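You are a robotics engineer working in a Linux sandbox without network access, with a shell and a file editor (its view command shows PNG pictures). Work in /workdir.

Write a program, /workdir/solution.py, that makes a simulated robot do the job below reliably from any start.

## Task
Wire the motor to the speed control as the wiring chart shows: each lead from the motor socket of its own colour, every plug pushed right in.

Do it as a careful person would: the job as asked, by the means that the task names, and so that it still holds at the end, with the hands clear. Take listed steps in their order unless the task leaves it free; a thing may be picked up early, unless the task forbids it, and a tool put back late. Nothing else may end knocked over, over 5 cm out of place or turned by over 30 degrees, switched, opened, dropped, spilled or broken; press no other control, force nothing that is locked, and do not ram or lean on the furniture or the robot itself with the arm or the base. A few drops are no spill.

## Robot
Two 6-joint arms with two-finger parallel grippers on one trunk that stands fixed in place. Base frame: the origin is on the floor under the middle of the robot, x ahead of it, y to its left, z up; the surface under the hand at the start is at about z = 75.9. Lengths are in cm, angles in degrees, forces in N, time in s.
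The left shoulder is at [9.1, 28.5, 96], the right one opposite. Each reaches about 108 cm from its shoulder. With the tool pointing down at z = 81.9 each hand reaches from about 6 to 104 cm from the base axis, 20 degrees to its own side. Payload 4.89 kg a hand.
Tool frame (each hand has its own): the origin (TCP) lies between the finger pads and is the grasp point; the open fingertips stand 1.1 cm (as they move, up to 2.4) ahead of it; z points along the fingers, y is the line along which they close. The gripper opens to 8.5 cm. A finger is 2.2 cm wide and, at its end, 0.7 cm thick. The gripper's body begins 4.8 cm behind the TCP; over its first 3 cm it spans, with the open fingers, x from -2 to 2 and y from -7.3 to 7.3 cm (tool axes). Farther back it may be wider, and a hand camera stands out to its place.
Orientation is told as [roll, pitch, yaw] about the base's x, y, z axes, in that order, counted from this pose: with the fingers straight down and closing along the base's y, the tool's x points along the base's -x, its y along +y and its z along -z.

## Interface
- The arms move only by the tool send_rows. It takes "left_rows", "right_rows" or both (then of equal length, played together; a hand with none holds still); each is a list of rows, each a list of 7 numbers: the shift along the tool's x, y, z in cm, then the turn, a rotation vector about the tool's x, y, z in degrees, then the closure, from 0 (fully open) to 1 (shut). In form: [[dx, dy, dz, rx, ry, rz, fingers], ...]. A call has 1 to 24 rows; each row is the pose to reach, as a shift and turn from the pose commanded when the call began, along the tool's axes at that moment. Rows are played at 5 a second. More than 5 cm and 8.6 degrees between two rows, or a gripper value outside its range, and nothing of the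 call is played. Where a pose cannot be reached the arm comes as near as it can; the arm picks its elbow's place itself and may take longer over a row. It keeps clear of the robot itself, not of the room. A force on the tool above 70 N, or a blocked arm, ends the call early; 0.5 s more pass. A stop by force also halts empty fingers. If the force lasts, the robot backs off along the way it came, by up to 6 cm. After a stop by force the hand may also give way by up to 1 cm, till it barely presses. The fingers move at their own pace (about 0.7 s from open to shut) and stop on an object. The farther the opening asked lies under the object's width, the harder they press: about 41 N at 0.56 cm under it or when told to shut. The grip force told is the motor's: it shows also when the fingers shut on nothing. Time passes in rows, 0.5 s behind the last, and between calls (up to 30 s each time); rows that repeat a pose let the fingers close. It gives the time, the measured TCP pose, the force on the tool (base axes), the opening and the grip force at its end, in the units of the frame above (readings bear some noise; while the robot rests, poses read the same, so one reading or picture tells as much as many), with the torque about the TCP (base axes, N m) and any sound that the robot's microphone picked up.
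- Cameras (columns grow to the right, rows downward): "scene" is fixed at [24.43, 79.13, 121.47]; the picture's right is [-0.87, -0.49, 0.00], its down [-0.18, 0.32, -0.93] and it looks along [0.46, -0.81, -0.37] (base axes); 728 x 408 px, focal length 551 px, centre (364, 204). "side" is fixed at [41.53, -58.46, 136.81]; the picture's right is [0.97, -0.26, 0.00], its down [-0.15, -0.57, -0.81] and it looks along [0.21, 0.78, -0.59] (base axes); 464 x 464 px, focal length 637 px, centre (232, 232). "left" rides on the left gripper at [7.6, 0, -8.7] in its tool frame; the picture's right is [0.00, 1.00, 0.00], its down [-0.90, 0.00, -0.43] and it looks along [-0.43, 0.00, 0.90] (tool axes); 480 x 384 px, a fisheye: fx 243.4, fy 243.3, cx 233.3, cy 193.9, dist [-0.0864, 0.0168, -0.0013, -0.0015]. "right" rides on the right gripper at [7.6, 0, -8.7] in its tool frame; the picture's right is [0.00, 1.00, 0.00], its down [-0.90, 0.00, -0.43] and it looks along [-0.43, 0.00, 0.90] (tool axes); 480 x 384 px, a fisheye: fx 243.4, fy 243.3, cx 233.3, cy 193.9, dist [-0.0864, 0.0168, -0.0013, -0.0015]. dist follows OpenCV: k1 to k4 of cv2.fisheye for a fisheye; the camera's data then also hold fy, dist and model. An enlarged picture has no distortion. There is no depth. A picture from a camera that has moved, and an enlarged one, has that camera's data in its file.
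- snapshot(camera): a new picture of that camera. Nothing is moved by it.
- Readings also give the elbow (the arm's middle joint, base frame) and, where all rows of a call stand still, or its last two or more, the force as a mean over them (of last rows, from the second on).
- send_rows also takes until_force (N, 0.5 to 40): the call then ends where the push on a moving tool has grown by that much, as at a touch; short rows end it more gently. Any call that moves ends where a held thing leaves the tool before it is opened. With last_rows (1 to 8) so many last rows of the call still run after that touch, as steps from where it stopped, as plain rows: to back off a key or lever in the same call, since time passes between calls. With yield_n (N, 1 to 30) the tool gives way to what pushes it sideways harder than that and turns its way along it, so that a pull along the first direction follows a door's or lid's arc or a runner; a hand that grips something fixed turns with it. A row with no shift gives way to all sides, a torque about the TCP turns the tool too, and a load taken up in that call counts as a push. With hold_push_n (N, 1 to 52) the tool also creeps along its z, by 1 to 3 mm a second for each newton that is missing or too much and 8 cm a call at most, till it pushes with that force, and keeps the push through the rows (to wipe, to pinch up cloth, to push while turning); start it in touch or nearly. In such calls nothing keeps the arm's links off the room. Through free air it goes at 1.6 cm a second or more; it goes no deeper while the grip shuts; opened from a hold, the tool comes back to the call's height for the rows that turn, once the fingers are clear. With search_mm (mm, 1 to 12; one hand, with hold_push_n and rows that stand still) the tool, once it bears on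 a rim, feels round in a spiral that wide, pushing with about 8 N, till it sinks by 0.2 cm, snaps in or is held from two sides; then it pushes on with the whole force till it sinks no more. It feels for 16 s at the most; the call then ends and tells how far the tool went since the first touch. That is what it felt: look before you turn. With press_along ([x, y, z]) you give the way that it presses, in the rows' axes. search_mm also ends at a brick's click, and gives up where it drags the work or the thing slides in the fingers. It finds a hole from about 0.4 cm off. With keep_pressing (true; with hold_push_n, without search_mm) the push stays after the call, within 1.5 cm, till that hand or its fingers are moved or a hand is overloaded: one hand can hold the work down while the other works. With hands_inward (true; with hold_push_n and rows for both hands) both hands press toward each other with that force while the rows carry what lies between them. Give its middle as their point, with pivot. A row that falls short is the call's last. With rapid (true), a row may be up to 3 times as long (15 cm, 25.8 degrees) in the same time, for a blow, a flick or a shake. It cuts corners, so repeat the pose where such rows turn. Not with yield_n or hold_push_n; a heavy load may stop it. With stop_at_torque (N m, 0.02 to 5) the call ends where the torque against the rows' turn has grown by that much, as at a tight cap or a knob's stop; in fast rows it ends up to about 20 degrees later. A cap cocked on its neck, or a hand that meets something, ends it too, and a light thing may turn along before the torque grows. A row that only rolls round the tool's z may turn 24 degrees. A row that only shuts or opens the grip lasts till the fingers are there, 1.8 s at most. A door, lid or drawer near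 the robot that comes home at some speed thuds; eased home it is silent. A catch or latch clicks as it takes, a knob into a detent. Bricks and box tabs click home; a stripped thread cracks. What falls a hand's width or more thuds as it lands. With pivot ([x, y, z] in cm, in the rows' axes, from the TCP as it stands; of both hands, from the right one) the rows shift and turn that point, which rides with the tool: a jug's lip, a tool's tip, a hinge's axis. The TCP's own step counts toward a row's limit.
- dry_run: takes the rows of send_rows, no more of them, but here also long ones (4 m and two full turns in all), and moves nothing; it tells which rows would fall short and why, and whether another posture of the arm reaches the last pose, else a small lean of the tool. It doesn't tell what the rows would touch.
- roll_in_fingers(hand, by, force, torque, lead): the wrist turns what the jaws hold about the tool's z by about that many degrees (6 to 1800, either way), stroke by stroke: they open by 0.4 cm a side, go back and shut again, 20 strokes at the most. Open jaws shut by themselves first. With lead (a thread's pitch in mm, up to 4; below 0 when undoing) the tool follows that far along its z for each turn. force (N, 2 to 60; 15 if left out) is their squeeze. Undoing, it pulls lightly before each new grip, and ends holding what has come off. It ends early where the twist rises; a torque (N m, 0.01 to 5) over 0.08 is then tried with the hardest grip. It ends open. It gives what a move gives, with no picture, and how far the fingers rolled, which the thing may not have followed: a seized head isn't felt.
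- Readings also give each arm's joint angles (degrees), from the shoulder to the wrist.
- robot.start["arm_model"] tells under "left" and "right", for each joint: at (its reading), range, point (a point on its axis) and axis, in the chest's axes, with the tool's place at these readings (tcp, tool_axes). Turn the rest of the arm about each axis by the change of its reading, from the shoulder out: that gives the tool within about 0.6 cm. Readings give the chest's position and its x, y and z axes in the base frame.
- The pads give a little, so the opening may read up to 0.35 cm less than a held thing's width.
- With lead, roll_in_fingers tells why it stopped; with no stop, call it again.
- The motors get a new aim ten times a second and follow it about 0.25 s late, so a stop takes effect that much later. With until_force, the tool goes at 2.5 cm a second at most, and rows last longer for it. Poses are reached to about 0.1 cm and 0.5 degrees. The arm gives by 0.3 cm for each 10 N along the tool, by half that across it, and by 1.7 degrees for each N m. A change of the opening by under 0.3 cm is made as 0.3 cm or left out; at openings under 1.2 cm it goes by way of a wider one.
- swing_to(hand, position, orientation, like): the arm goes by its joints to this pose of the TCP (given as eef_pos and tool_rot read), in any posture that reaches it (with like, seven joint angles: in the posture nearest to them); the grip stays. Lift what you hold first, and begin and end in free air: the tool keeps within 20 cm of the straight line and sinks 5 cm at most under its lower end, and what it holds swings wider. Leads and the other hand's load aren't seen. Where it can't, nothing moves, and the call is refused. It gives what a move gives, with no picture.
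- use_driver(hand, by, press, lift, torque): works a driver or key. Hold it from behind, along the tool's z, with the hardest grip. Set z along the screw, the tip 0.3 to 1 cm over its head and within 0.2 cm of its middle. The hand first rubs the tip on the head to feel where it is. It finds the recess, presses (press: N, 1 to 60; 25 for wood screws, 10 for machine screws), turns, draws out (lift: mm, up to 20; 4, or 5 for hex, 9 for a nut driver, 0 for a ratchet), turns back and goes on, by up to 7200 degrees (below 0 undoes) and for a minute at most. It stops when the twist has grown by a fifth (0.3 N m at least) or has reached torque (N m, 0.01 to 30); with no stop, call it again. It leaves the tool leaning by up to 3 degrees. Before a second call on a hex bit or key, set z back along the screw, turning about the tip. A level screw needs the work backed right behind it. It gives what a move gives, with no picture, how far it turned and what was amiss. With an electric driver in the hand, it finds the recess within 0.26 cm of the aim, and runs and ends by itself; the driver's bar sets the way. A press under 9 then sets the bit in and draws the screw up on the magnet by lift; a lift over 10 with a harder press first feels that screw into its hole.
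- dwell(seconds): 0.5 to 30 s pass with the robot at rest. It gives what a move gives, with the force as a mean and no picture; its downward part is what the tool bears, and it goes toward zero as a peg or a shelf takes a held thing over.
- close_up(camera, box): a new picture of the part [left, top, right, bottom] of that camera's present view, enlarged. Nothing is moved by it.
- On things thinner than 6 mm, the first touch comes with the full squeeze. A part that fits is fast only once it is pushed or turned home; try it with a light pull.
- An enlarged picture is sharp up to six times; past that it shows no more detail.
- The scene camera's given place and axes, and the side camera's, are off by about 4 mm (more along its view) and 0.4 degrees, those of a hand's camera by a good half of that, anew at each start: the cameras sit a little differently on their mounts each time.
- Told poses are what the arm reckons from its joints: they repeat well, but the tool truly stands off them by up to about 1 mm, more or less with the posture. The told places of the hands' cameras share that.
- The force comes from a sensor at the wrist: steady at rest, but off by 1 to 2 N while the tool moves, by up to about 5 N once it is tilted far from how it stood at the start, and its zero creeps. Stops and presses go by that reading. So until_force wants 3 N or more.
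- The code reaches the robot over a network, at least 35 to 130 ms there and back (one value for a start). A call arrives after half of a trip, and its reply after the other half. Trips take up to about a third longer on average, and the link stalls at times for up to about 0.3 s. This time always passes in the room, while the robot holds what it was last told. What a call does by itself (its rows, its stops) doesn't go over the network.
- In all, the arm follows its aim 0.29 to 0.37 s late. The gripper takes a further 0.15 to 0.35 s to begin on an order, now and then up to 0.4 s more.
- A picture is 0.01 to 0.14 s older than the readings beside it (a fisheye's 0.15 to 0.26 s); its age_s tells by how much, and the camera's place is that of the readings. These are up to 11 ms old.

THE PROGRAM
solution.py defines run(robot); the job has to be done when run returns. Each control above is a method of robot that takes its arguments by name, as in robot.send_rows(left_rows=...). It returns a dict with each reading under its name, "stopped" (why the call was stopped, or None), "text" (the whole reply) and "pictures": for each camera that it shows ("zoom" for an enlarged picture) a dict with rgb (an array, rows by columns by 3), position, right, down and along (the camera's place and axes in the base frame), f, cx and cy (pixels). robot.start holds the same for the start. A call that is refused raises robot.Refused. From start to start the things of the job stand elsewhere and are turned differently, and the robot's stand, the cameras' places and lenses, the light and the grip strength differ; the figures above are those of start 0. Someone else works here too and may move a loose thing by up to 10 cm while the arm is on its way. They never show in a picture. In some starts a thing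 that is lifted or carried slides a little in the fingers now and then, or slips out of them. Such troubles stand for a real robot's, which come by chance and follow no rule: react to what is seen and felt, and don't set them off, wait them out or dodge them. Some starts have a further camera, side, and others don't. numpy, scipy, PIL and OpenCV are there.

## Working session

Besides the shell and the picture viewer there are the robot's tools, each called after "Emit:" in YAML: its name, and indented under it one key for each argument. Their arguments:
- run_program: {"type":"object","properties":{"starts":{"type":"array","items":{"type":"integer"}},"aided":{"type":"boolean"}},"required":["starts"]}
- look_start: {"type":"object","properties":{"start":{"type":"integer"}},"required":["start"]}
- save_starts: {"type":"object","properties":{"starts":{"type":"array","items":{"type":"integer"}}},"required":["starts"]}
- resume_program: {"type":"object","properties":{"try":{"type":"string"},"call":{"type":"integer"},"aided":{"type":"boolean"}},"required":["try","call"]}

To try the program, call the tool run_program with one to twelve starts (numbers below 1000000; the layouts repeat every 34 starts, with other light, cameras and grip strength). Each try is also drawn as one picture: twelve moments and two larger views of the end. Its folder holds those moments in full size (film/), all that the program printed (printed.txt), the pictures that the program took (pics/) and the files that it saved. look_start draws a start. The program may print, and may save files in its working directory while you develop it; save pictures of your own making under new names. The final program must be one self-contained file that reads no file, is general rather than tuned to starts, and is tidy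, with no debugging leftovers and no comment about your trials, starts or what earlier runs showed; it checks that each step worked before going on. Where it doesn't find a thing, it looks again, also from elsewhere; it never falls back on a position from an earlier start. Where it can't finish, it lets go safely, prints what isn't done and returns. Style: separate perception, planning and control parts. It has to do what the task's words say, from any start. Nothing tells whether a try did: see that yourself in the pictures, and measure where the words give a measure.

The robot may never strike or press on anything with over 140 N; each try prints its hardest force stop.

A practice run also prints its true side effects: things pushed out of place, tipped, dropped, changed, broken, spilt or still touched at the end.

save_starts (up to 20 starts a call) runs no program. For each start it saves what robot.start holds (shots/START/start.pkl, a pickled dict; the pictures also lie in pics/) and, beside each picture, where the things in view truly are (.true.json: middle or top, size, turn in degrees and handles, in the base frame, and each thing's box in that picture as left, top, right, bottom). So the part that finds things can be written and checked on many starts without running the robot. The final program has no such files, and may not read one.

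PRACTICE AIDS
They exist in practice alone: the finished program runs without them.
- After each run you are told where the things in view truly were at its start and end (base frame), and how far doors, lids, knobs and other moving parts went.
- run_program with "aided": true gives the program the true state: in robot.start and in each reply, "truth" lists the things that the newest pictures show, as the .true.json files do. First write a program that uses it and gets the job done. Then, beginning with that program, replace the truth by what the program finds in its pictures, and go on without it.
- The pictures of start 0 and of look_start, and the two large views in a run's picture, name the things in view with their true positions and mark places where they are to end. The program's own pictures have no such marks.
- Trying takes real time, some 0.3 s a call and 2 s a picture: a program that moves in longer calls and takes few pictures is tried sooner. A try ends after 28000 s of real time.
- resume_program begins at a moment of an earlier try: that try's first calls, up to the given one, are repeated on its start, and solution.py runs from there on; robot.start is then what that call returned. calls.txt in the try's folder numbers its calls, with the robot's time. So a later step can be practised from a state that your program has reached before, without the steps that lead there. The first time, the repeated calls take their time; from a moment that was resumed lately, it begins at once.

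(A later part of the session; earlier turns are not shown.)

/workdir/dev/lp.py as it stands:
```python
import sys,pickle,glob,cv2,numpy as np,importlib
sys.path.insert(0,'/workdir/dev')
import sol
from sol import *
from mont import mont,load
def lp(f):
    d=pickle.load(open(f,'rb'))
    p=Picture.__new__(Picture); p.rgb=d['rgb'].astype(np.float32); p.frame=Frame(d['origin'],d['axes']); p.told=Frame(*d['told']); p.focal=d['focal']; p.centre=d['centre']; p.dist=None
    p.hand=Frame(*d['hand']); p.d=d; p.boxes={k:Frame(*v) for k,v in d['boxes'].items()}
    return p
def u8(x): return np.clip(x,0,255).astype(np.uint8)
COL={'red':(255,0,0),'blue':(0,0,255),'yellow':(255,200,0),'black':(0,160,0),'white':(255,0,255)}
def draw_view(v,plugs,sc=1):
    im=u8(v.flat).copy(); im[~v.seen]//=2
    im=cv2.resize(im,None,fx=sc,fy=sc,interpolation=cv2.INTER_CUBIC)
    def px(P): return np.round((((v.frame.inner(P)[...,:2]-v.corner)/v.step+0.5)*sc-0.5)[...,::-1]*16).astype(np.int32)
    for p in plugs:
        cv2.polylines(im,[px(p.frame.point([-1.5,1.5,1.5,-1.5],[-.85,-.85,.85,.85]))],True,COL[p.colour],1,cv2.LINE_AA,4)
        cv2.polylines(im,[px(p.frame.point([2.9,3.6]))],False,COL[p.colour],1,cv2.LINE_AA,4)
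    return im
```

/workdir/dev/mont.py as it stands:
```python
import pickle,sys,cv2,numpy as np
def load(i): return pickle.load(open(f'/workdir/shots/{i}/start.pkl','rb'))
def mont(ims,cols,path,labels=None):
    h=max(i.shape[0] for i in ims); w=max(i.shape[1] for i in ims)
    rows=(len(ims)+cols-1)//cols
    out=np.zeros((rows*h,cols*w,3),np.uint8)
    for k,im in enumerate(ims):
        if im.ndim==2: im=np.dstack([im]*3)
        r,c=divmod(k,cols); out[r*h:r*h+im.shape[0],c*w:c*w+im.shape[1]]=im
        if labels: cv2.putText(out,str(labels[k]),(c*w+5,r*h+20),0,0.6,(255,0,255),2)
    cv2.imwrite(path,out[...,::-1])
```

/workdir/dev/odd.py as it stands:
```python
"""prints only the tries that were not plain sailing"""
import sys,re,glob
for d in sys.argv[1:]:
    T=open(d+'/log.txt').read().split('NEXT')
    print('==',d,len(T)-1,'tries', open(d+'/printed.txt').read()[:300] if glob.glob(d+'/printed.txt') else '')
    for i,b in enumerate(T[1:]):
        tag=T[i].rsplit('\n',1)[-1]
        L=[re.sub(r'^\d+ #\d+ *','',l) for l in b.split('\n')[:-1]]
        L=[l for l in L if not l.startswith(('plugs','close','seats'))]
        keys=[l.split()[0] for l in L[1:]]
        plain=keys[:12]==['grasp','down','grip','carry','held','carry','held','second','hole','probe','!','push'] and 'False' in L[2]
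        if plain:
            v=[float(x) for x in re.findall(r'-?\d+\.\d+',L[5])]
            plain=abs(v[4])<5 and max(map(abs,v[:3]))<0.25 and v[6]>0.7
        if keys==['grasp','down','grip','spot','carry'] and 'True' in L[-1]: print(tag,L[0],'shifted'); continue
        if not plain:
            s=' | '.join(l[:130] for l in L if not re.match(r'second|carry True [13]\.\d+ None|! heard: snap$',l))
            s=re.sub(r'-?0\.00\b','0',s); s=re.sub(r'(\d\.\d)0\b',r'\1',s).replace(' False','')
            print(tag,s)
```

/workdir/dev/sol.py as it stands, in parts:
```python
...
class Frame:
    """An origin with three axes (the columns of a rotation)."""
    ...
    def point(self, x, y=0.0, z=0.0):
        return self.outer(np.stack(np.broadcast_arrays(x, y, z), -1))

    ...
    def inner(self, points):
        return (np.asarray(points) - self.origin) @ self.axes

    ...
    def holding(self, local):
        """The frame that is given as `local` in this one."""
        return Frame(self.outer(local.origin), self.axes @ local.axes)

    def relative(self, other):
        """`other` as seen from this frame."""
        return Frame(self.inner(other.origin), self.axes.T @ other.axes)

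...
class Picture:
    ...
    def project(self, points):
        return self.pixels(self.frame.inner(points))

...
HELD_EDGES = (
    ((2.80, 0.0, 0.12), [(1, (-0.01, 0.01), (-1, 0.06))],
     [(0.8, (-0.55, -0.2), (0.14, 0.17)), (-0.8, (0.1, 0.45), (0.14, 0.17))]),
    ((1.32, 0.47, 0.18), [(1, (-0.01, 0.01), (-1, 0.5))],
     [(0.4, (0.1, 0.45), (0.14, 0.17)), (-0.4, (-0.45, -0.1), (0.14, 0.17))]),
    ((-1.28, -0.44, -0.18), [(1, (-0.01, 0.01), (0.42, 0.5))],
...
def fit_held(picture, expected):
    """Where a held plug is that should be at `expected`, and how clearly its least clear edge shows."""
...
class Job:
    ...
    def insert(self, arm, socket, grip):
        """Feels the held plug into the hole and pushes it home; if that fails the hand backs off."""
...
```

Emit:
run_program:
  starts: [2,3,6,7,9,11,16,19]
  aided: true

```text
start 2: the program ran to its end; ended at 658 s after 316 calls; force stops 0; side effects: none; picture: runs/014_start2/film.png
truly, at the start (base frame, cm): yellow patch lead middle [62.2, 10.3, 76.2]; yellow plug middle [62.0, 30.8, 76.5], turned 69.0 degrees; yellow plug middle [62.4, -10.2, 76.5], turned -85.0 degrees; white patch lead middle [67.0, 22.0, 76.2]; white plug middle [67.9, 42.3, 76.5], turned 66.0 degrees; white plug middle [65.9, 1.8, 76.5], turned -114.0 degrees; black patch lead middle [67.2, 14.2, 76.3]; black plug middle [65.8, 34.6, 76.5], turned 117.0 degrees; black plug middle [67.7, -6.3, 76.5], turned -107.0 degrees; blue patch lead middle [75.9, 21.5, 76.2]; blue plug middle [75.0, 42.0, 76.5], turned 118.0 degrees; blue plug middle [76.7, 1.0, 76.5], turned -93.0 degrees; red patch lead middle [74.8, 10.6, 76.2]; red plug middle [73.8, 31.1, 76.5], turned 99.0 degrees; red plug middle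 [76.0, -9.9, 76.5], turned -93.0 degrees
truly, at the end (base frame, cm): yellow patch lead middle [67.6, 2.7, 78.9]; yellow plug middle [76.2, 15.9, 79.9], turned 31.0 degrees; yellow plug middle [76.2, -10.7, 79.9], turned -22.0 degrees; white patch lead middle [67.7, 13.5, 78.7]; white plug middle [76.2, 26.7, 79.9], turned 63.0 degrees; white plug middle [76.2, 0.1, 79.9], turned 115.0 degrees; black patch lead middle [66.4, 2.8, 77.9]; black plug middle [76.2, 12.3, 79.9], turned 75.0 degrees; black plug middle [76.2, -7.1, 79.9], turned -100.0 degrees; blue patch lead middle [67.2, 11.8, 77.8]; blue plug middle [76.2, 23.1, 79.9], turned -150.0 degrees; blue plug middle [76.2, 3.7, 79.9], turned 91.0 degrees; red patch lead middle [67.2, 7.6, 77.8]; red plug middle [76.2, 19.5, 79.9], turned 28.0 degrees; red plug middle [76.2, -3.5, 79.9], turned -90.0 degrees
truly, parts that move: meter switch turns from 0 (shut) to 90 (open) degrees: 0 at the start, 0 to 0 on the way, 0 at the end; red mains switch turns from 0 (shut) to 90 (open) degrees: 0 at the start, 0 to 0 on the way, 0 at the end

start 3: the program ran to its end; ended at 475 s after 241 calls; force stops 0; side effects: none; picture: runs/014_start3/film.png
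truly, at the start (base frame, cm): yellow patch lead middle [56.4, 7.4, 76.2]; yellow plug middle [56.2, 27.9, 76.5], turned 69.0 degrees; yellow plug middle [56.6, -13.1, 76.5], turned -84.0 degrees; white patch lead middle [66.5, 13.5, 76.3]; white plug middle [70.9, 33.5, 76.5], turned 8.0 degrees; white plug middle [61.0, -6.2, 76.6], turned -107.0 degrees; black patch lead middle [62.5, 3.2, 76.2]; black plug middle [62.8, 23.7, 76.5], turned 77.0 degrees; black plug middle [62.1, -17.3, 76.5], turned -84.0 degrees; blue patch lead middle [66.0, 10.4, 76.2]; blue plug middle [66.1, 30.7, 76.5], turned 132.0 degrees; blue plug middle [65.1, -9.8, 76.5], turned -88.0 degrees; red patch lead middle [68.7, 3.2, 76.2]; red plug middle [68.8, 23.7, 76.8], turned -7.0 degrees; red plug middle [69.0, -17.3, 76.5], turned -7.0 degrees
truly, at the end (base frame, cm): yellow patch lead middle [62.7, 2.6, 78.6]; yellow plug middle [71.2, 15.9, 79.9], turned -67.0 degrees; yellow plug middle [71.2, -10.7, 79.9], turned -104.0 degrees; white patch lead middle [62.8, 13.1, 78.1]; white plug middle [71.2, 26.7, 79.9], turned -124.0 degrees; white plug middle [71.2, 0.1, 79.9], turned 62.0 degrees; black patch lead middle [61.3, 2.5, 77.8]; black plug middle [71.2, 12.3, 79.9], turned 126.0 degrees; black plug middle [71.2, -7.1, 79.9], turned -90.0 degrees; blue patch lead middle [62.0, 11.4, 77.8]; blue plug middle [71.2, 23.1, 79.9], turned 97.0 degrees; blue plug middle [71.2, 3.7, 79.9], turned -45.0 degrees; red patch lead middle [62.2, 7.8, 78.0]; red plug middle [71.2, 19.5, 79.9], turned -107.0 degrees; red plug middle [71.2, -3.5, 79.9], turned 92.0 degrees
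truly, parts that move: meter switch turns from 0 (shut) to 90 (open) degrees: 0 at the start, 0 to 0 on the way, 0 at the end; red mains switch turns from 0 (shut) to 90 (open) degrees: 0 at the start, 0 to 0 on the way, 0 at the end

start 6: the program ran to its end; ended at 487 s after 243 calls; force stops 0; side effects: none; picture: runs/014_start6/film.png
truly, at the start (base frame, cm): yellow patch lead middle [60.7, -10.1, 76.2]; yellow plug middle [60.6, 10.4, 76.5], turned 69.0 degrees; yellow plug middle [60.8, -30.6, 76.5], turned -85.0 degrees; white patch lead middle [64.5, -10.8, 76.2]; white plug middle [64.1, 9.7, 76.5], turned 76.0 degrees; white plug middle [64.8, -31.3, 76.5], turned -93.0 degrees; black patch lead middle [68.1, -8.4, 76.2]; black plug middle [67.8, 12.1, 76.5], turned 80.0 degrees; black plug middle [68.3, -28.9, 76.5], turned -87.0 degrees; blue patch lead middle [75.2, -1.0, 76.2]; blue plug middle [73.8, 19.5, 76.5], turned 121.0 degrees; blue plug middle [76.7, -21.4, 76.5], turned -101.0 degrees; red patch lead middle [72.8, -11.5, 76.2]; red plug middle [73.4, 9.0, 76.5], turned 94.0 degrees; red plug middle [72.3, -32.0, 76.5], turned -97.0 degrees
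truly, at the end (base frame, cm): yellow patch lead middle [67.6, -11.8, 78.5]; yellow plug middle [76.2, 0.9, 79.9], turned 143.0 degrees; yellow plug middle [76.2, -25.7, 79.9], turned -127.0 degrees; white patch lead middle [67.7, -1.8, 78.3]; white plug middle [76.2, 11.7, 79.9], turned 118.0 degrees; white plug middle [76.2, -14.9, 79.9], turned -126.0 degrees; black patch lead middle [66.8, -10.9, 77.7]; black plug middle [76.2, -2.7, 79.9], turned 71.0 degrees; black plug middle [76.2, -22.1, 79.9], turned -133.0 degrees; blue patch lead middle [67.2, -2.3, 78.1]; blue plug middle [76.2, 8.1, 79.9], turned 122.0 degrees; blue plug middle [76.2, -11.3, 79.9], turned 126.0 degrees; red patch lead middle [67.2, -7.3, 77.6]; red plug middle [76.2, 4.5, 79.9], turned -97.0 degrees; red plug middle [76.2, -18.5, 79.9], turned 94.0 degrees
truly, parts that move: meter switch turns from 0 (shut) to 90 (open) degrees: 0 at the start, 0 to 0 on the way, 0 at the end; red mains switch turns from 0 (shut) to 90 (open) degrees: 0 at the start, 0 to 0 on the way, 0 at the end

start 7: the program ran to its end; ended at 534 s after 265 calls; force stops 0; side effects: none; picture: runs/014_start7/film.png
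truly, at the start (base frame, cm): yellow patch lead middle [71.2, -0.8, 76.2]; yellow plug middle [71.7, 19.7, 76.5], turned 67.0 degrees; yellow plug middle [70.6, -21.3, 76.5], turned -87.0 degrees; white patch lead middle [79.5, 11.1, 76.3]; white plug middle [84.4, 30.9, 76.5], turned 52.0 degrees; white plug middle [74.9, -8.9, 76.5], turned -111.0 degrees; black patch lead middle [77.3, -4.5, 76.4]; black plug middle [79.6, 15.9, 76.6], turned 81.0 degrees; black plug middle [77.5, -24.8, 76.5], turned -71.0 degrees; blue patch lead middle [78.2, 4.0, 76.2]; blue plug middle [76.2, 24.3, 76.5], turned 123.0 degrees; blue plug middle [81.1, -16.3, 76.5], turned -85.0 degrees; red patch lead middle [84.9, 3.1, 76.2]; red plug middle [86.3, 23.5, 76.5], turned 88.0 degrees; red plug middle [85.3, -17.4, 76.5], turned -106.0 degrees
truly, at the end (base frame, cm): yellow patch lead middle [77.6, -7.3, 78.7]; yellow plug middle [86.2, 5.9, 79.9], turned 79.0 degrees; yellow plug middle [86.2, -20.7, 79.9], turned 165.0 degrees; white patch lead middle [77.8, 3.4, 78.1]; white plug middle [86.2, 16.7, 79.9], turned -122.0 degrees; white plug middle [86.2, -9.9, 79.9], turned 141.0 degrees; black patch lead middle [76.9, -5.6, 77.9]; black plug middle [86.2, 2.3, 79.9], turned -63.0 degrees; black plug middle [86.2, -17.1, 79.9], turned 45.0 degrees; blue patch lead middle [77.1, 2.9, 77.8]; blue plug middle [86.2, 13.1, 79.9], turned -65.0 degrees; blue plug middle [86.2, -6.3, 79.9], turned 52.0 degrees; red patch lead middle [77.1, -2.9, 77.7]; red plug middle [86.2, 9.5, 79.9], turned 136.0 degrees; red plug middle [86.2, -13.5, 79.9], turned -90.0 degrees
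truly, parts that move: meter switch turns from 0 (shut) to 90 (open) degrees: 0 at the start, 0 to 0 on the way, 0 at the end; red mains switch turns from 0 (shut) to 90 (open) degrees: 0 at the start, 0 to 0 on the way, 0 at the end

start 9: the program ran to its end; ended at 537 s after 274 calls; force stops 0; side effects: none; picture: runs/014_start9/film.png
truly, at the start (base frame, cm): yellow patch lead middle [42.7, 37.5, 76.2]; yellow plug middle [28.8, 52.5, 76.5], turned 110.0 degrees; yellow plug middle [56.7, 22.5, 76.5], turned -8.0 degrees; white patch lead middle [37.1, 41.7, 76.2]; white plug middle [22.7, 56.3, 76.5], turned 119.0 degrees; white plug middle [51.4, 27.0, 76.5], turned -90.0 degrees; black patch lead middle [53.9, 36.9, 76.2]; black plug middle [39.0, 51.0, 76.5], turned 126.0 degrees; black plug middle [68.8, 22.7, 76.5], turned -41.0 degrees; blue patch lead middle [49.1, 48.8, 76.3]; blue plug middle [36.2, 64.6, 76.5], turned -156.0 degrees; blue plug middle [61.6, 32.7, 76.6], turned -49.0 degrees; red patch lead middle [53.5, 42.8, 76.3]; red plug middle [39.4, 57.6, 76.5], turned -162.0 degrees; red plug middle [67.9, 28.2, 76.5], turned -119.0 degrees; plain yoke clamp middle [31.0, 105.9, 76.3], turned 67.0 degrees
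truly, at the end (base frame, cm): yellow patch lead middle [53.1, 35.5, 78.6]; yellow plug middle [49.7, 51.0, 79.9], turned 63.0 degrees; yellow plug middle [68.5, 32.2, 79.9], turned -170.0 degrees; white patch lead middle [45.5, 43.1, 78.7]; white plug middle [42.1, 58.6, 79.9], turned 140.0 degrees; white plug middle [60.9, 39.8, 79.9], turned 142.0 degrees; black patch lead middle [52.4, 34.3, 77.9]; black plug middle [52.2, 48.4, 79.9], turned -125.0 degrees; black plug middle [66.0, 34.7, 79.9], turned 125.0 degrees; blue patch lead middle [44.5, 42.2, 77.7]; blue plug middle [44.6, 56.1, 79.9], turned 170.0 degrees; blue plug middle [58.3, 42.4, 79.9], turned 119.0 degrees; red patch lead middle [49.0, 38.5, 77.8]; red plug middle [47.2, 53.5, 79.9], turned -49.0 degrees; red plug middle [63.4, 37.3, 79.9], turned 135.0 degrees
truly, parts that move: meter switch turns from 0 (shut) to 90 (open) degrees: 0 at the start, 0 to 0 on the way, 0 at the end; red mains switch turns from 0 (shut) to 90 (open) degrees: 0 at the start, 0 to 0 on the way, 0 at the end

start 11: the program ran to its end; ended at 566 s after 279 calls; force stops 0; side effects: none; picture: runs/014_start11/film.png
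truly, at the start (base frame, cm): yellow patch lead middle [67.3, -15.9, 76.2]; yellow plug middle [66.3, 4.5, 76.5], turned 71.0 degrees; yellow plug middle [68.3, -36.4, 76.5], turned -85.0 degrees; white patch lead middle [69.7, -8.0, 76.2]; white plug middle [70.3, 12.5, 76.5], turned 72.0 degrees; white plug middle [69.0, -28.5, 76.5], turned -89.0 degrees; black patch lead middle [73.0, -11.4, 76.2]; black plug middle [73.6, 9.1, 76.5], turned 78.0 degrees; black plug middle [72.3, -31.9, 76.5], turned -89.0 degrees; blue patch lead middle [77.2, 5.5, 76.2]; blue plug middle [73.4, 25.6, 76.5], turned 120.0 degrees; blue plug middle [81.6, -14.5, 76.5], turned -117.0 degrees; red patch lead middle [78.9, -11.3, 76.3]; red plug middle [79.5, 9.0, 76.5], turned 86.0 degrees; red plug middle [80.6, -31.3, 76.5], turned -118.0 degrees
truly, at the end (base frame, cm): yellow patch lead middle [72.6, -12.1, 78.7]; yellow plug middle [81.2, 0.9, 79.9], turned -112.0 degrees; yellow plug middle [81.2, -25.7, 79.9], turned -47.0 degrees; white patch lead middle [72.7, -1.4, 78.6]; white plug middle [81.1, 11.7, 79.9], turned -157.0 degrees; white plug middle [81.2, -14.9, 79.9], turned -153.0 degrees; black patch lead middle [71.3, -12.6, 77.7]; black plug middle [81.2, -2.7, 79.9], turned -105.0 degrees; black plug middle [81.2, -22.1, 79.9], turned 145.0 degrees; blue patch lead middle [71.5, -0.8, 77.7]; blue plug middle [81.2, 8.1, 79.9], turned 74.0 degrees; blue plug middle [81.2, -11.3, 79.9], turned 97.0 degrees; red patch lead middle [72.5, -8.0, 77.7]; red plug middle [81.2, 4.5, 79.9], turned 72.0 degrees; red plug middle [81.2, -18.5, 79.9], turned 90.0 degrees
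truly, parts that move: meter switch turns from 0 (shut) to 90 (open) degrees: 0 at the start, 0 to 0 on the way, 0 at the end; red mains switch turns from 0 (shut) to 90 (open) degrees: 0 at the start, 0 to 0 on the way, 0 at the end

start 16: the program ran to its end; ended at 520 s after 246 calls; force stops 0; side effects: none; picture: runs/014_start16/film.png
truly, at the start (base frame, cm): yellow patch lead middle [72.0, -2.7, 76.2]; yellow plug middle [71.2, 17.8, 76.5], turned 71.0 degrees; yellow plug middle [72.8, -23.2, 76.5], turned -83.0 degrees; white patch lead middle [75.9, 0.2, 76.2]; white plug middle [75.8, 20.7, 76.5], turned 74.0 degrees; white plug middle [75.8, -20.3, 76.5], turned -94.0 degrees; black patch lead middle [78.4, -8.6, 76.2]; black plug middle [78.7, 11.9, 76.5], turned 78.0 degrees; black plug middle [78.0, -29.1, 76.5], turned -89.0 degrees; blue patch lead middle [83.9, 9.1, 76.2]; blue plug middle [86.2, 29.4, 76.5], turned 87.0 degrees; blue plug middle [81.0, -11.2, 76.5], turned -122.0 degrees; red patch lead middle [83.4, -4.9, 76.3]; red plug middle [83.0, 15.6, 76.6], turned 91.0 degrees; red plug middle [83.5, -25.4, 76.5], turned 50.0 degrees
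truly, at the end (base frame, cm): yellow patch lead middle [77.6, -7.4, 78.8]; yellow plug middle [86.2, 5.9, 79.9], turned 36.0 degrees; yellow plug middle [86.2, -20.7, 79.9], turned -66.0 degrees; white patch lead middle [77.7, 3.2, 78.6]; white plug middle [86.2, 16.7, 79.9], turned 64.0 degrees; white plug middle [86.2, -9.9, 79.9], turned -95.0 degrees; black patch lead middle [76.3, -7.9, 77.8]; black plug middle [86.2, 2.3, 79.9], turned 95.0 degrees; black plug middle [86.2, -17.1, 79.9], turned 71.0 degrees; blue patch lead middle [76.4, 4.1, 77.7]; blue plug middle [86.2, 13.1, 79.9], turned -101.0 degrees; blue plug middle [86.2, -6.3, 79.9], turned -175.0 degrees; red patch lead middle [77.0, -2.5, 77.7]; red plug middle [86.2, 9.5, 79.9], turned -80.0 degrees; red plug middle [86.2, -13.5, 79.9], turned 94.0 degrees
truly, parts that move: meter switch turns from 0 (shut) to 90 (open) degrees: 0 at the start, 0 to 0 on the way, 0 at the end; red mains switch turns from 0 (shut) to 90 (open) degrees: 0 at the start, 0 to 0 on the way, 0 at the end

start 19: the program ran to its end; ended at 1072 s after 561 calls; force stops 0; side effects: none; picture: runs/014_start19/film.png
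truly, at the start (base frame, cm): yellow patch lead middle [48.5, 30.9, 76.2]; yellow plug middle [33.4, 44.8, 76.5], turned 116.0 degrees; yellow plug middle [63.5, 17.0, 76.5], turned -38.0 degrees; white patch lead middle [47.1, 37.9, 76.2]; white plug middle [32.6, 52.3, 76.5], turned 119.0 degrees; white plug middle [61.6, 23.3, 76.5], turned -49.0 degrees; black patch lead middle [51.6, 38.7, 76.2]; black plug middle [37.1, 53.1, 76.5], turned 125.0 degrees; black plug middle [66.1, 24.1, 76.5], turned -43.0 degrees; blue patch lead middle [50.6, 43.9, 76.2]; blue plug middle [36.1, 58.3, 76.5], turned 160.0 degrees; blue plug middle [65.1, 29.4, 76.5], turned -57.0 degrees; red patch lead middle [55.9, 44.1, 76.2]; red plug middle [42.0, 59.1, 76.5], turned 139.0 degrees; red plug middle [70.0, 29.2, 76.5], turned -53.0 degrees; plain yoke clamp middle [31.0, 105.9, 76.3], turned 67.0 degrees
truly, at the end (base frame, cm): yellow patch lead middle [52.9, 35.7, 78.6]; yellow plug middle [49.7, 51.0, 79.9], turned 135.0 degrees; yellow plug middle [68.5, 32.2, 79.9], turned 8.0 degrees; white patch lead middle [45.5, 43.4, 78.4]; white plug middle [42.1, 58.6, 79.9], turned 139.0 degrees; white plug middle [60.9, 39.8, 79.9], turned 1.0 degrees; black patch lead middle [52.3, 37.0, 77.6]; black plug middle [52.2, 48.5, 79.9], turned 52.0 degrees; black plug middle [66.0, 34.7, 79.9], turned -45.0 degrees; blue patch lead middle [46.6, 42.9, 77.7]; blue plug middle [44.6, 56.1, 79.9], turned 135.0 degrees; blue plug middle [58.3, 42.4, 79.9], turned -6.0 degrees; red patch lead middle [50.9, 37.7, 77.1]; red plug middle [47.1, 53.5, 79.9], turned 170.0 degrees; red plug middle [65.8, 24.6, 76.5], turned -133.0 degrees
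truly, parts that move: meter switch turns from 0 (shut) to 90 (open) degrees: 0 at the start, 0 to 0 on the way, 0 at the end; red mains switch turns from 0 (shut) to 90 (open) degrees: 0 at the start, 0 to 0 on the way, 0 at the end
Not done: the red lead is not plugged into the motor box.
```

```bash
cd /workdir && python3 dev/odd.py runs/014_start{2,3,6,7,9,11,16} | cut -c1-520; python3 dev/odd.py runs/014_start19 | cut -c1-330 | head -16; grep -h seats runs/014*/log.txt | cut -c1-100 | head -30
```

```text
== runs/014_start2 14 tries 
31 #9    [blu -1.1 -18.1 -89 1.01] motor 0 shifted
154 #27    [whi -11.7 -17.5 -81 0.83] motor 0 | grasp left [2.4 0.18 0 <[0.25 0 -2.22]|[0 0 0]>] | down [0 -0.01 -0.01] | grip 1.32 29.7 | held <[-0.07 -0.02 0.1]|[0 -0.63 0]> 0.76 | held <[0 0 0]|[0 0.09 0]> 0.99 | hole -0.04 1.38 | probe 0 0 [-0.01 -0.01 0] True | probe 0 0.15 [0.13 -0.03 0.15] True | probe 0 -0.15 [-0.02 -0.06 -0.18] True | probe 0.15 0.05 [-0.01 0.08 0] True | probe -0.15 0.05 [-0.02 -0.22 -0.04] True | probe 0 0.3 [0.41 -0.05 0.21] | push 1.37 True
213 #34    [blu -2.9 -29.5 -59 0.86] motor 0 | grasp left [3.95 7.41 0 <[0.75 0 -2.52]|[-6.89 1.21 -80.07]>] | down [-0.03 -0.01 -0.09] | grip 3.12 30.1 | spot <[-7.0 -32.2 0.65]|[0 0 -58.98]> | ! stopped in row 3 (left hand): the held thing left the tool; the commanded pose is now the measured one | carry 0 stopped in row 3 (left hand): the held thing left the tool; the commanded pose is now the measured one
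286 #45    [bla -9.7 -25.8 -86 0.86] motor 0 | grasp left [2.4 0 0 <[0.25 0 -2.22]|[0 0 0]>] | down [-0.05 -0.01 -0.02] | grip 1.28 30 | held <[-0.07 -0.01 -0.12]|[0 -5.46 0]> 1.16 | held <[0.03 0.06 -0.07]|[0 -4.82 0]> 1.02 | hole -0.06 1.22 | probe 0 0 [0.21 -0.06 0.14] True | probe 0 0.15 [0.35 -0.06 0.24] True | push 0.79 | rock 1.11 [-11.5 0.9 2.3] | held <[-0.03 0 0.06]|[0 -3.62 0]> 1.13 | spot <[-9.5 -25.82 0.65]|[0 0 -85.72]>
351 #53    [red -0.8 -32.4 -69 0.81] motor 0 shifted
424 #64    [bla -9.0 -28.3 -40 1.0] motor 1 | grasp right [2.4 0.45 0 <[0.7 0 -2.22]|[0 0 0]>] | down [-0.02 -0.04 0.02] | grip 1.28 29.4 | held <[-0.2 -0.01 -0.01]|[0 5.94 0]> 1.15 | held <[0.04 -0.03 0.02]|[0 0.17 0]> 1.06 | hole -0.01 1.15 | probe 0 0 [0.45 0.01 -0.02] | push 1.35 True
474 #75    [bla -14.6 6.2 89 0.88] control 0 | grasp left [2.4 0.19 0 <[0.25 0 -2.22]|[0 0 0]>] | down [0 0.02 0] | grip 1.32 29.6 | held <[-0.07 -0.01 0.03]|[0 -0.57 0]> 1.17 | held <[0 0 -0.01]|[0 0.25 0]> 1.07 | hole -0.01 1.31 | probe 0 0 [0.13 -0.03 -0.02] True | probe 0 0.15 [0.46 -0.02 0.03] | push 1.41 True
520 #82    [whi -11.1 11.7 70 0.84] control 0 | grasp left [2.4 0.05 0 <[0.25 0 -2.22]|[0 0 0]>] | down [-0.03 -0.02 0.05] | grip 1.32 29.7 | held <[0.11 0 0.02]|[0 -0.12 0]> 0.81 | held <[-0.06 0.02 0.07]|[0 0.2 0]> 0.66 | hole 0 1.32 | probe 0 0 [0.15 0.01 0.01] True | probe 0 0.15 [0.43 0.01 0.05] | push 1.36 True
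565 #89    [yel -15.2 -29.5 -82 0.88] motor 0 | grasp left [2.4 0 0 <[0.25 0 -2.22]|[0 0 0]>] | down [0.01 0.02 0.05] | grip 1.28 29.9 | held <[-0.14 -0.02 0.01]|[0 -0.56 0]> 1.13 | held <[0.01 0.01 0.01]|[0 0.1 0]> 1.02 | hole -0.05 1.32 | probe 0 0 [0.18 -0.04 0.07] True | probe 0 0.15 [0.47 -0.05 0.12] | push 1.4 True
== runs/014_start3 11 tries 
72 #16    [bla -9.6 4.2 88 1.05] control 0 | grasp right [2.4 0 0 <[0.25 0 -2.22]|[0 0 0]>] | down [0.03 0.02 0.02] | grip 1.32 28.4 | held <[-0.01 -0.13 -0.01]|[0 -0.03 0]> 1.19 | held <[-0.01 0.03 -0.02]|[0 0.08 0]> 1.11 | hole -0.04 1.3 | probe 0 0 [0.14 -0.05 0.13] True | probe 0 0.15 [0.43 -0.04 0.13] | push 1.37 True
118 #23    [red -2.9 4.3 50 1.02] control 0 shifted
228 #41    [whi -1.7 13.9 72 0.76] control 0 | grasp left [2.4 0 0 <[0.25 0 -2.22]|[0 0 0]>] | down [-0.04 0.06 0] | grip 1.32 28.7 | held <[0.09 -0.14 0.02]|[0 -0.89 0]> 0.79 | held <[-0.07 0.02 0.03]|[0 0.09 0]> 0.76 | hole 0 1.3 | probe 0 0 [0.07 -0.02 -0.02] True | probe 0 0.15 [0.39 0 0.07] | push 1.36 True
== runs/014_start6 11 tries 
35 #9    [blu -1.0 -25.5 -89 0.86] motor 0 shifted
105 #20    [blu -3.7 15.3 95 0.83] control 0 | grasp left [2.4 0 0 <[0.25 0 -2.22]|[0 0 0]>] | down [-0.04 0.05 0.02] | grip 1.32 24.8 | held <[0 0 0.07]|[0 -0.47 0]> 1.07 | held <[0.04 0 0]|[0 0.31 0]> 1.08 | hole 0.01 1.32 | probe 0 0 [0.06 0.06 0.02] True | probe 0 0.15 [0.54 0.02 0.07] | push 1.35 True
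200 #34    [blu -8.1 -27.9 -59 1.12] motor 0 | grasp right [2.4 0.19 0 <[0.25 0 -2.22]|[0 0 0]>] | down [-0.02 -0.05 0] | grip 1.32 25.1 | held <[-0.15 -0.03 0.18]|[0 -1.15 0]> 1.05 | held <[0.04 0.02 -0.06]|[0 0.8 0]> 1.09 | hole 0 1.28 | probe 0 0 [0.02 -0.02 0.17] True | probe 0 0.15 [0.57 -0.01 0.16] | push 1.27 True
322 #55    [whi -12.6 -35.8 -89 0.91] motor 0 | grasp right [2.4 0 0 <[0.25 0 -2.22]|[0 0 0]>] | down [0.02 0.05 0] | grip 1.32 24.7 | held <[-0.04 -0.03 -0.01]|[0 -0.29 0]> 0.67 | held <[-0.08 0 0.07]|[0 0.42 0]> 0.77 | hole -0.01 1.35 | probe 0 0 [0.46 -0.02 0.01] | push 1.46 True
== runs/014_start7 13 tries 
160 #30    [red -2.6 -28.7 -42 0.91] motor 0 | grasp right [4.1 9.4 0 <[0 0 -2.52]|[-13.19 4.75 -70.55]>] | down [0.02 -0.03 -0.11] True | ! stopped in row 2 (right hand): the held thing left the tool; the commanded pose is now the measured one | grip 0 18.0
180 #34    [red -2.2 -27.9 -39 0.87] motor 1 | grasp right [4.1 10.5 0 <[1.05 0 -2.52]|[-13.19 4.75 -70.55]>] | down [0.02 -0.09 -0.09] | grip 0 19.9
200 #38    [red -1.4 -29.3 -52 0.69] motor 2 shifted
== runs/014_start9 14 tries 
27 #9    [bla -8.9 3.8 90 1.07] control 0 | grasp left [2.4 0 0 <[0.25 0 -2.22]|[0 0 0]>] | down [0.02 0.01 0.03] | grip 1.31 29.8 | held <[0.02 -0.01 -0.03]|[0 -0.35 0]> 1.14 | held <[-0.07 0 0]|[0 -3.69 0]> 1.05 | hole 0.02 1.34 | probe 0 0 [0.45 0.03 -0.12] | push 1.13 | rock 1.42 True [-3.9 -4.9 1.6]
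195 #37    [red -2.6 -32.5 -67 1.0] motor 0 | grasp left [3.95 6.85 0 <[0 0 -2.52]|[-6.89 1.21 -80.07]>] | down [-0.08 -0.01 -0.05] | grip 3.17 28.5 | spot <[-6.0 -32.36 0.65]|[0 0 -65.7]> | ! stopped in row 4 (left hand): the held thing left the tool; the commanded pose is now the measured one | carry 0.8 stopped in row 4 (left hand): the held thing left the tool; the commanded pose is now the measured one
218 #41    [red -2.6 -32.2 -61 1.05] motor 1 | grasp left [3.95 6.85 0 <[0 0 -2.52]|[-6.89 1.21 -80.07]>] | down [0.02 -0.09 -0.03] | grip 3.14 30.1 | spot <[-7.0 -33.22 0.65]|[0 0 -62.47]> | carry 0 stopped in row 3 (left hand): the force on the tool changed by as much as was asked; the commanded pose now li
239 #45    [red -2.2 -30.7 -58 1.05] motor 2 shifted
304 #56    [whi -17.1 -21.6 -89 0.83] motor 0 | grasp left [2.4 0.35 0 <[0.25 0 -2.22]|[0 0 0]>] | down [0.01 -0.01 0.07] | grip 1.44 30 | carry 1.28 stopped in row 6 (left hand): the force on the tool changed by as much as was asked; the commanded pose now li | spot <[-12.5 -22.96 0.65]|[0 0 -82.38]>
== runs/014_start11 13 tries 
36 #9    [blu -1.0 -18.7 -82 0.9] motor 0 | grasp right [3.95 7.41 0 <[0.75 0 -2.52]|[-6.89 1.21 -80.07]>] | down [0.03 0 -0.07] | grip 0 24.5
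56 #13    [blu -1.1 -17.8 -83 0.86] motor 1 shifted
84 #17    [red -1.9 -34.8 -77 1.0] motor 0 | grasp right [3.95 7.95 0 <[1.05 0 -2.52]|[-6.89 1.21 -80.07]>] | down [0 -0.01 -0.05] | grip 3.07 34.5 | spot <[-6.5 -36.09 0.65]|[0 0 -77.06]> | ! stopped in row 11 (right hand): the held thing left the tool; the commanded pose is now the measured one | carry 0 stopped in row 11 (right hand): the held thing left the tool; the commanded pose is now the measured one
149 #28    [red -4.1 5.7 70 1.11] control 0 | grasp left [1.9 1.84 0 <[0.7 0 -2.22]|[7.0 0 0]>] | down [0.02 0.07 -0.07] | grip 1.33 35.2 | held <[-0.17 0 0.31]|[0 -0.15 0]> 1.05 | held <[0.17 0 -0.07]|[0 1.07 0]> 1.07 | hole -0.03 1.35 | probe 0 0 [-0.27 0.03 -0.08] True | probe 0 0.15 [-0.07 0.01 0.24] True | probe 0 -0.15 [-0.26 -0.05 -0.19] True | probe 0.15 0.05 [-0.25 0.15 0.07] True | probe -0.15 0.05 [-0.28 -0.2 -0.01] True | probe 0 0.3 [0.48 0 0.23] | push 1.1 True
208 #35    [blu -11.5 -13.8 -102 0.78] motor 1 | grasp right [2.4 0.77 0 <[-0.1 0 -2.22]|[0 0 0]>] | down [-0.04 0 -0.07] | grip 1.33 34.8 | held <[0.33 -0.02 0.12]|[0 3.76 0]> 1.17 | held <[-0.02 0.02 -0.01]|[0 1.47 0]> 1.1 | hole 0.02 1.17 | probe 0 0 [0.17 0.08 0.01] True | probe 0 0.15 [0.5 0 0.13] | push 1.47 True
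== runs/014_start16 11 tries 
115 #23    [bla -8.8 2.2 88 0.92] control 0 | grasp left [2.4 0.3 0 <[0.25 0 -2.22]|[0 0 0]>] | down [0 0.11 -0.2] | grip 1.29 33.2 | held <[0.1 -0.08 0.04]|[0 -7.58 0]> 1.17 | spot <[-10.5 2.21 0.65]|[0 0 89.1]>
240 #42    [blu -3.3 13.3 49 1.08] control 0 | grasp left [2.4 0.37 0 <[-0.1 0 -2.22]|[0 0 0]>] | down [0.03 0.03 -0.24] True | grip 1.33 33.5 | held <[-0.06 -0.09 -0.02]|[0 -0.3 0]> 1.15 | held <[-0.02 0.02 -0.03]|[0 -0.15 0]> 1.06 | hole -0.01 1.32 | probe 0 0 [0.57 -0.02 0.03] | push 1.39 True
283 #49    [whi -11.7 -29.7 -88 0.8] motor 0 | grasp right [2.4 0.18 0 <[0.25 0 -2.22]|[0 0 0]>] | down [0.02 0.02 -0.02] | grip 1.33 33.3 | held <[-0.17 -0.08 0.04]|[0 -0.03 0]> 0.79 | held <[-0.01 0 0.01]|[0 0.78 0]> 0.67 | hole -0.01 1.34 | probe 0 0 [0.14 0.02 0.01] True | probe 0 0.15 [0.48 -0.03 0.05] | push 1.37 True
331 #56    [bla -9.2 -39.9 -78 1.03] motor 0 | grasp right [2.4 0 0 <[0.25 0 -2.22]|[0 0 0]>] | down [0.01 -0.04 -0.01] | grip 1.33 34.0 | held <[-0.35 -0.06 -0.01]|[0 -0.18 0]> 1.2 | held <[0.01 -0.03 -0.02]|[0 0.14 0]> 1.14 | hole -0.02 1.14 | probe 0 0 [0.62 0 0.01] | push 1.37 True
== runs/014_start19 36 tries Not done: the red lead is not plugged into the motor box.

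27 #9    [red -1.1 7.5 88 1.01] control 0 shifted
62 #13    [red -0.3 -38.8 -81 0.84] motor 0 | grasp left [3.95 7.01 0 <[0.4 0 -2.52]|[-6.89 1.21 -80.07]>] | down [-0.03 0.07 -0.01] | grip 3.04 34.6 | spot <[-6.5 -41.15 0.65]|[0 0 -80.43]> | carry 3.04 stopped in row 4 (left hand): the force on the tool changed by as much as was asked; the commanded pose now li
86 #17    [red -0.6 -37.0 99 0.68] motor 0 | grasp left [3.95 7.41 0 <[0.75 0 -2.52]|[-6.89 1.21 -80.07]>] | down [-0.05 0.04 -0.19] True | grip 1.45 34.9 | spot <[-7.0 -38.29 0.65]|[0 0 -79.46]> | carry 0.71 stopped in row 3 (left hand): the force on the tool changed by as much as was asked; the commanded pose now li
114 #23    [red -0.3 -38.1 -81 0.78] motor 1 | grasp left [3.95 7.95 0 <[1.05 0 -2.52]|[-6.89 1.21 -80.07]>] | down [0 -0.06 -0.06] | grip 2.12 34.1
139 #29    [red -0.3 -38.5 -81 0.72] motor 2 | grasp left [3.8 7.44 0 <[1.05 0 -2.52]|[-7.0 0 -90]>] | down [0.02 0.01 -0.53] True | grip 0.83 33.7
256 #53    [red -12.2 -0.7 101 1.0] control 0 | grasp left [2.4 0 0 <[0.25 0 -2.22]|[0 0 0]>] | down [0.03 0.04 0.04] | grip 1.28 34.8 | held <[-0.35 -0.01 0]|[0 -0.26 0]> 1.16 | held <[-0.01 0.02 0.01]|[0 -0.15 0]> 1.1 | hole 0.02 1.3 | probe 0 0 [0.5 0 -0.02] | push 1.42 True
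492 #95    [red -2.3 -32.1 -59 1.10] motor 3 shifted
556 #106    [red -5.8 -33.7 -61 1.07] motor 3 shifted
582 #110    [red -6.8 -34.6 -76 0.95] motor 3 shifted
607 #114    [red -7.5 -34.5 -74 0.91] motor 3 shifted
631 #118    [red -7.6 -34.3 -73 0.92] motor 3 shifted
656 #122    [red -7.5 -34.3 -73 0.96] motor 3 shifted
680 #126    [red -7.5 -34.3 -73 0.91] motor 3 shifted
705 #130    [red -7.5 -34.0 -71 0.99] motor 3 shifted
553 #89 seats control [[0.02 1.30] [-0.02 1.16] [-0.03 1.24] [0.02 1.17] [0.06 1.08]]
562 #90 seats motor [[-0.07 1.12] [-0.18 1.35] [-0.18 1.27] [-0.07 1.26] [-0.02 1.23]]
504 #82 seats control [[-0.02 1.33] [-0.05 1.19] [-0.16 1.23] [-0.01 1.22] [-0.02 1.08]]
515 #83 seats motor [[-0.01 1.16] [-0.13 1.41] [-0.13 1.29] [-0.01 1.33] [0.00 1.30]]
650 #101 seats control [[-0.03 1.25] [-0.05 1.12] [-0.18 1.18] [-0.02 1.16] [-0.06 1.09]]
653 #102 seats motor [[-0.13 1.01] [-0.21 1.23] [-0.21 1.14] [-0.09 1.19] [-0.06 1.14]]
468 #81 seats control [[0.03 1.32] [-0.03 1.17] [-0.13 1.22] [0.02 1.19] [-0.02 1.10]]
471 #82 seats motor [[-0.08 1.11] [-0.11 1.32] [-0.12 1.22] [-0.02 1.21] [-0.10 1.18]]
480 #81 seats control [[0.05 1.30] [0.03 1.14] [0.04 1.22] [0.05 1.21] [0.03 1.12]]
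482 #82 seats motor [[-0.03 1.12] [-0.10 1.34] [-0.10 1.29] [-0.01 1.23] [0.04 1.24]]
519 #89 seats control [[-0.06 1.29] [-0.09 1.14] [-0.18 1.21] [-0.16 1.15] [-0.09 1.07]]
529 #90 seats motor [[-0.04 1.01] [-0.13 1.23] [-0.13 1.14] [-0.04 1.16] [0.01 1.15]]
531 #93 seats control [[0.03 1.37] [-0.03 1.22] [-0.02 1.28] [-0.00 1.24] [-0.04 1.07]]
534 #94 seats motor [[-0.07 1.13] [-0.15 1.36] [-0.15 1.24] [-0.02 1.21] [-0.01 1.19]]
```

```bash
cd /workdir
cat > /tmp/h.py <<'E'
import sys,re; sys.path.insert(0,'/workdir/dev')
from lp import *
R=[]
for d in sorted(glob.glob(sys.argv[1])):
  fs=sorted(glob.glob(d+'/*.pkl'))
  for a,b,c in zip(fs,fs[1:],fs[2:]):
    if 'check_grip' in a and 'check_grip' in b:
        pa,pb=lp(a),lp(b); g0=Frame(*pa.d['note']['grip']); col=pa.d['note']['socket'][0]; row=[]
        for p in (pa,pb):
            e=p.hand.holding(g0); g,cl=fit_held(p,e); r=e.relative(g)
            T=min((t for t in p.d['truth'] if t['name']==col+' plug'),key=lambda t:np.linalg.norm(e.inner(t['centre'])))
            tr=e.inner(T['centre'])-[0.2,0,0]; tp=90-T['tilt']-Rotation.from_matrix(e.axes).as_euler('xyz',degrees=True)[1]
            row+= [*r.origin,Rotation.from_matrix(r.axes).as_euler('xyz',degrees=True)[1],cl,*tr,tp]
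        R.append(row)
        A=np.array(row).reshape(2,9)
        if np.abs(A[:,3]-A[:,8]).max()>1.3 or np.abs(A[:,:3]-A[:,5:8]).max()>0.16 or np.abs(A[:,8]).max()>2.5: print(a[9:-15],col[:3],*['%.2f %.2f %.2f %.1f (%.2f) T %.2f %.2f %.2f %.0f |'%tuple(x) for x in A])
R=np.array(R).reshape(-1,2,9); np.set_printoptions(precision=2,suppress=True)
E_=R[...,:4]-R[...,5:]
print(len(R),'fit-true mean',E_.mean(0),'sd',E_.std(0),'true mean',R[...,5:].mean(0),'sd',R[...,5:].std(0),sep='\n')
E
python3 /tmp/h.py 'runs/014*'; grep -h "probe 0 0 " runs/014*/log.txt | tr -d '[]' | awk '{if($6>0.3){n++;y+=$7;z+=$8}} END{print n,y/n,z/n}'
```

```text
start11/030 red -0.17 -0.00 0.31 -0.2 (1.05) T 0.08 0.04 0.04 -0 | 0.10 -0.01 0.08 -0.2 (1.08) T 0.15 0.10 0.06 0 |
start11/037 blu 0.33 -0.02 0.12 3.8 (1.17) T 0.27 0.02 0.31 4 | 0.35 -0.00 0.05 4.7 (1.11) T 0.34 0.07 0.16 6 |
start11/079 whi -0.07 0.00 0.04 -2.4 (0.95) T -0.05 0.03 0.05 -3 | -0.03 -0.03 0.02 -2.4 (0.70) T -0.06 0.04 0.07 -2 |
start16/030 bla 0.09 -0.06 0.01 2.6 (1.18) T 0.18 -0.01 0.06 3 | 0.08 -0.08 0.03 2.6 (1.12) T 0.09 0.05 0.07 3 |
start16/051 whi -0.17 -0.08 0.04 -0.0 (0.79) T -0.14 0.09 0.04 0 | -0.17 -0.08 0.03 0.5 (0.66) T -0.17 0.06 0.05 0 |
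start19/083 whi -0.08 -0.03 0.04 0.1 (0.80) T -0.04 -0.01 0.07 1 | 0.05 -0.04 -0.22 -16.2 (0.79) T -0.03 -0.03 -0.02 0 |
start2/047 bla -0.07 -0.01 -0.12 -5.5 (1.16) T -0.21 0.05 -0.05 0 | -0.03 0.04 -0.18 -10.2 (1.02) T -0.19 -0.04 0.04 -0 |
start2/059 red -0.08 -0.01 0.01 4.3 (1.18) T -0.11 -0.04 0.14 5 | -0.10 0.00 0.02 4.5 (1.09) T -0.07 -0.08 0.16 5 |
start2/066 bla -0.20 -0.01 -0.01 5.9 (1.15) T -0.16 -0.04 0.09 6 | 0.05 -0.02 -0.28 -0.5 (1.06) T -0.09 -0.10 0.11 6 |
start3/018 bla -0.01 -0.13 -0.01 -0.0 (1.19) T 0.06 0.04 -0.05 0 | -0.03 -0.10 -0.02 0.1 (1.10) T -0.02 -0.01 0.02 0 |
start3/043 whi 0.09 -0.14 0.02 -0.9 (0.79) T 0.12 0.03 0.05 -1 | 0.02 -0.12 0.05 -0.8 (0.76) T 0.11 0.01 0.03 -1 |
start3/057 whi -0.19 -0.13 -0.05 0.3 (0.88) T -0.08 -0.03 -0.03 -0 | 0.37 0.24 -0.25 15.6 (0.71) T -0.09 -0.02 -0.00 0 |
start3/071 yel -0.17 -0.15 -0.08 -0.1 (1.14) T -0.16 0.01 -0.04 0 | -0.15 -0.14 -0.05 0.2 (1.04) T -0.09 -0.02 -0.03 0 |
start6/036 blu -0.15 -0.03 0.18 -1.1 (1.05) T 0.01 -0.03 -0.01 -1 | -0.04 -0.01 0.02 -1.0 (1.09) T 0.02 0.01 0.01 -1 |
start7/018 whi -0.04 -0.07 0.04 -0.6 (0.78) T 0.00 -0.07 -0.04 -0 | 0.50 -0.24 -0.24 13.3 (0.77) T -0.06 -0.06 0.00 -1 |
start7/065 bla -0.15 -0.06 0.02 -0.7 (1.17) T -0.17 -0.00 0.01 -0 | -0.12 -0.04 0.03 -0.9 (0.95) T -0.10 0.01 0.03 0 |
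start9/011 bla 0.02 -0.01 -0.03 -0.4 (1.14) T 0.11 -0.05 0.03 -0 | -0.06 -0.01 -0.02 -3.9 (1.05) T 0.11 -0.04 0.00 -4 |
start9/090 whi -0.01 -0.03 -0.01 0.1 (0.81) T 0.09 -0.12 0.08 0 | -0.05 -0.05 0.02 -0.1 (0.66) T 0.12 -0.05 0.03 0 |
80
fit-true mean
[[-0.04 -0.03 -0.02 -0.35]
 [-0.03 -0.02 -0.02 -0.14]]
sd
[[0.06 0.07 0.06 0.68]
 [0.11 0.07 0.08 3.25]]
true mean
[[-0.   -0.01  0.02  0.13]
 [-0.   -0.01  0.02  0.01]]
sd
[[0.11 0.05 0.05 1.19]
 [0.11 0.04 0.05 1.35]]
68 -0.00338235 0.0110294
```

```bash
cd /workdir && rm -f v/a.png && python3 - <<'E'
import sys; sys.path.insert(0,'/workdir/dev')
from lp import *
ims=[];lab=[]
for s,n,m in ((2,47,47),(2,48,47),(2,67,66),(19,84,83),(3,58,57),(7,19,18),(6,36,36),(11,30,30)):
    p=lp(glob.glob('runs/014_start%d/%03d_*'%(s,n))[0]); g0=Frame(*lp(glob.glob('runs/014_start%d/%03d_*'%(s,m))[0]).d['note']['grip'])
    e=p.hand.holding(g0); g,cl=fit_held(p,e); im=u8(p.rgb).copy()
    for F,c,ys in((g,(0,255,0),(.2,.6)),(e,(255,0,255),(-.2,-.6))):
      for (f,u,r),_,_ in HELD_EDGES:
        cv2.line(im,*[tuple(np.round(p.project(F.point(f+0.7*r,y,u+0.7*r))).astype(int).tolist()) for y in ys],c,1)
    ims.append(im[20:,150:330]); lab.append('%d/%d'%(s,n))
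mont(ims,8,'v/a.png',lab)
E
```

```text
(no output)
```

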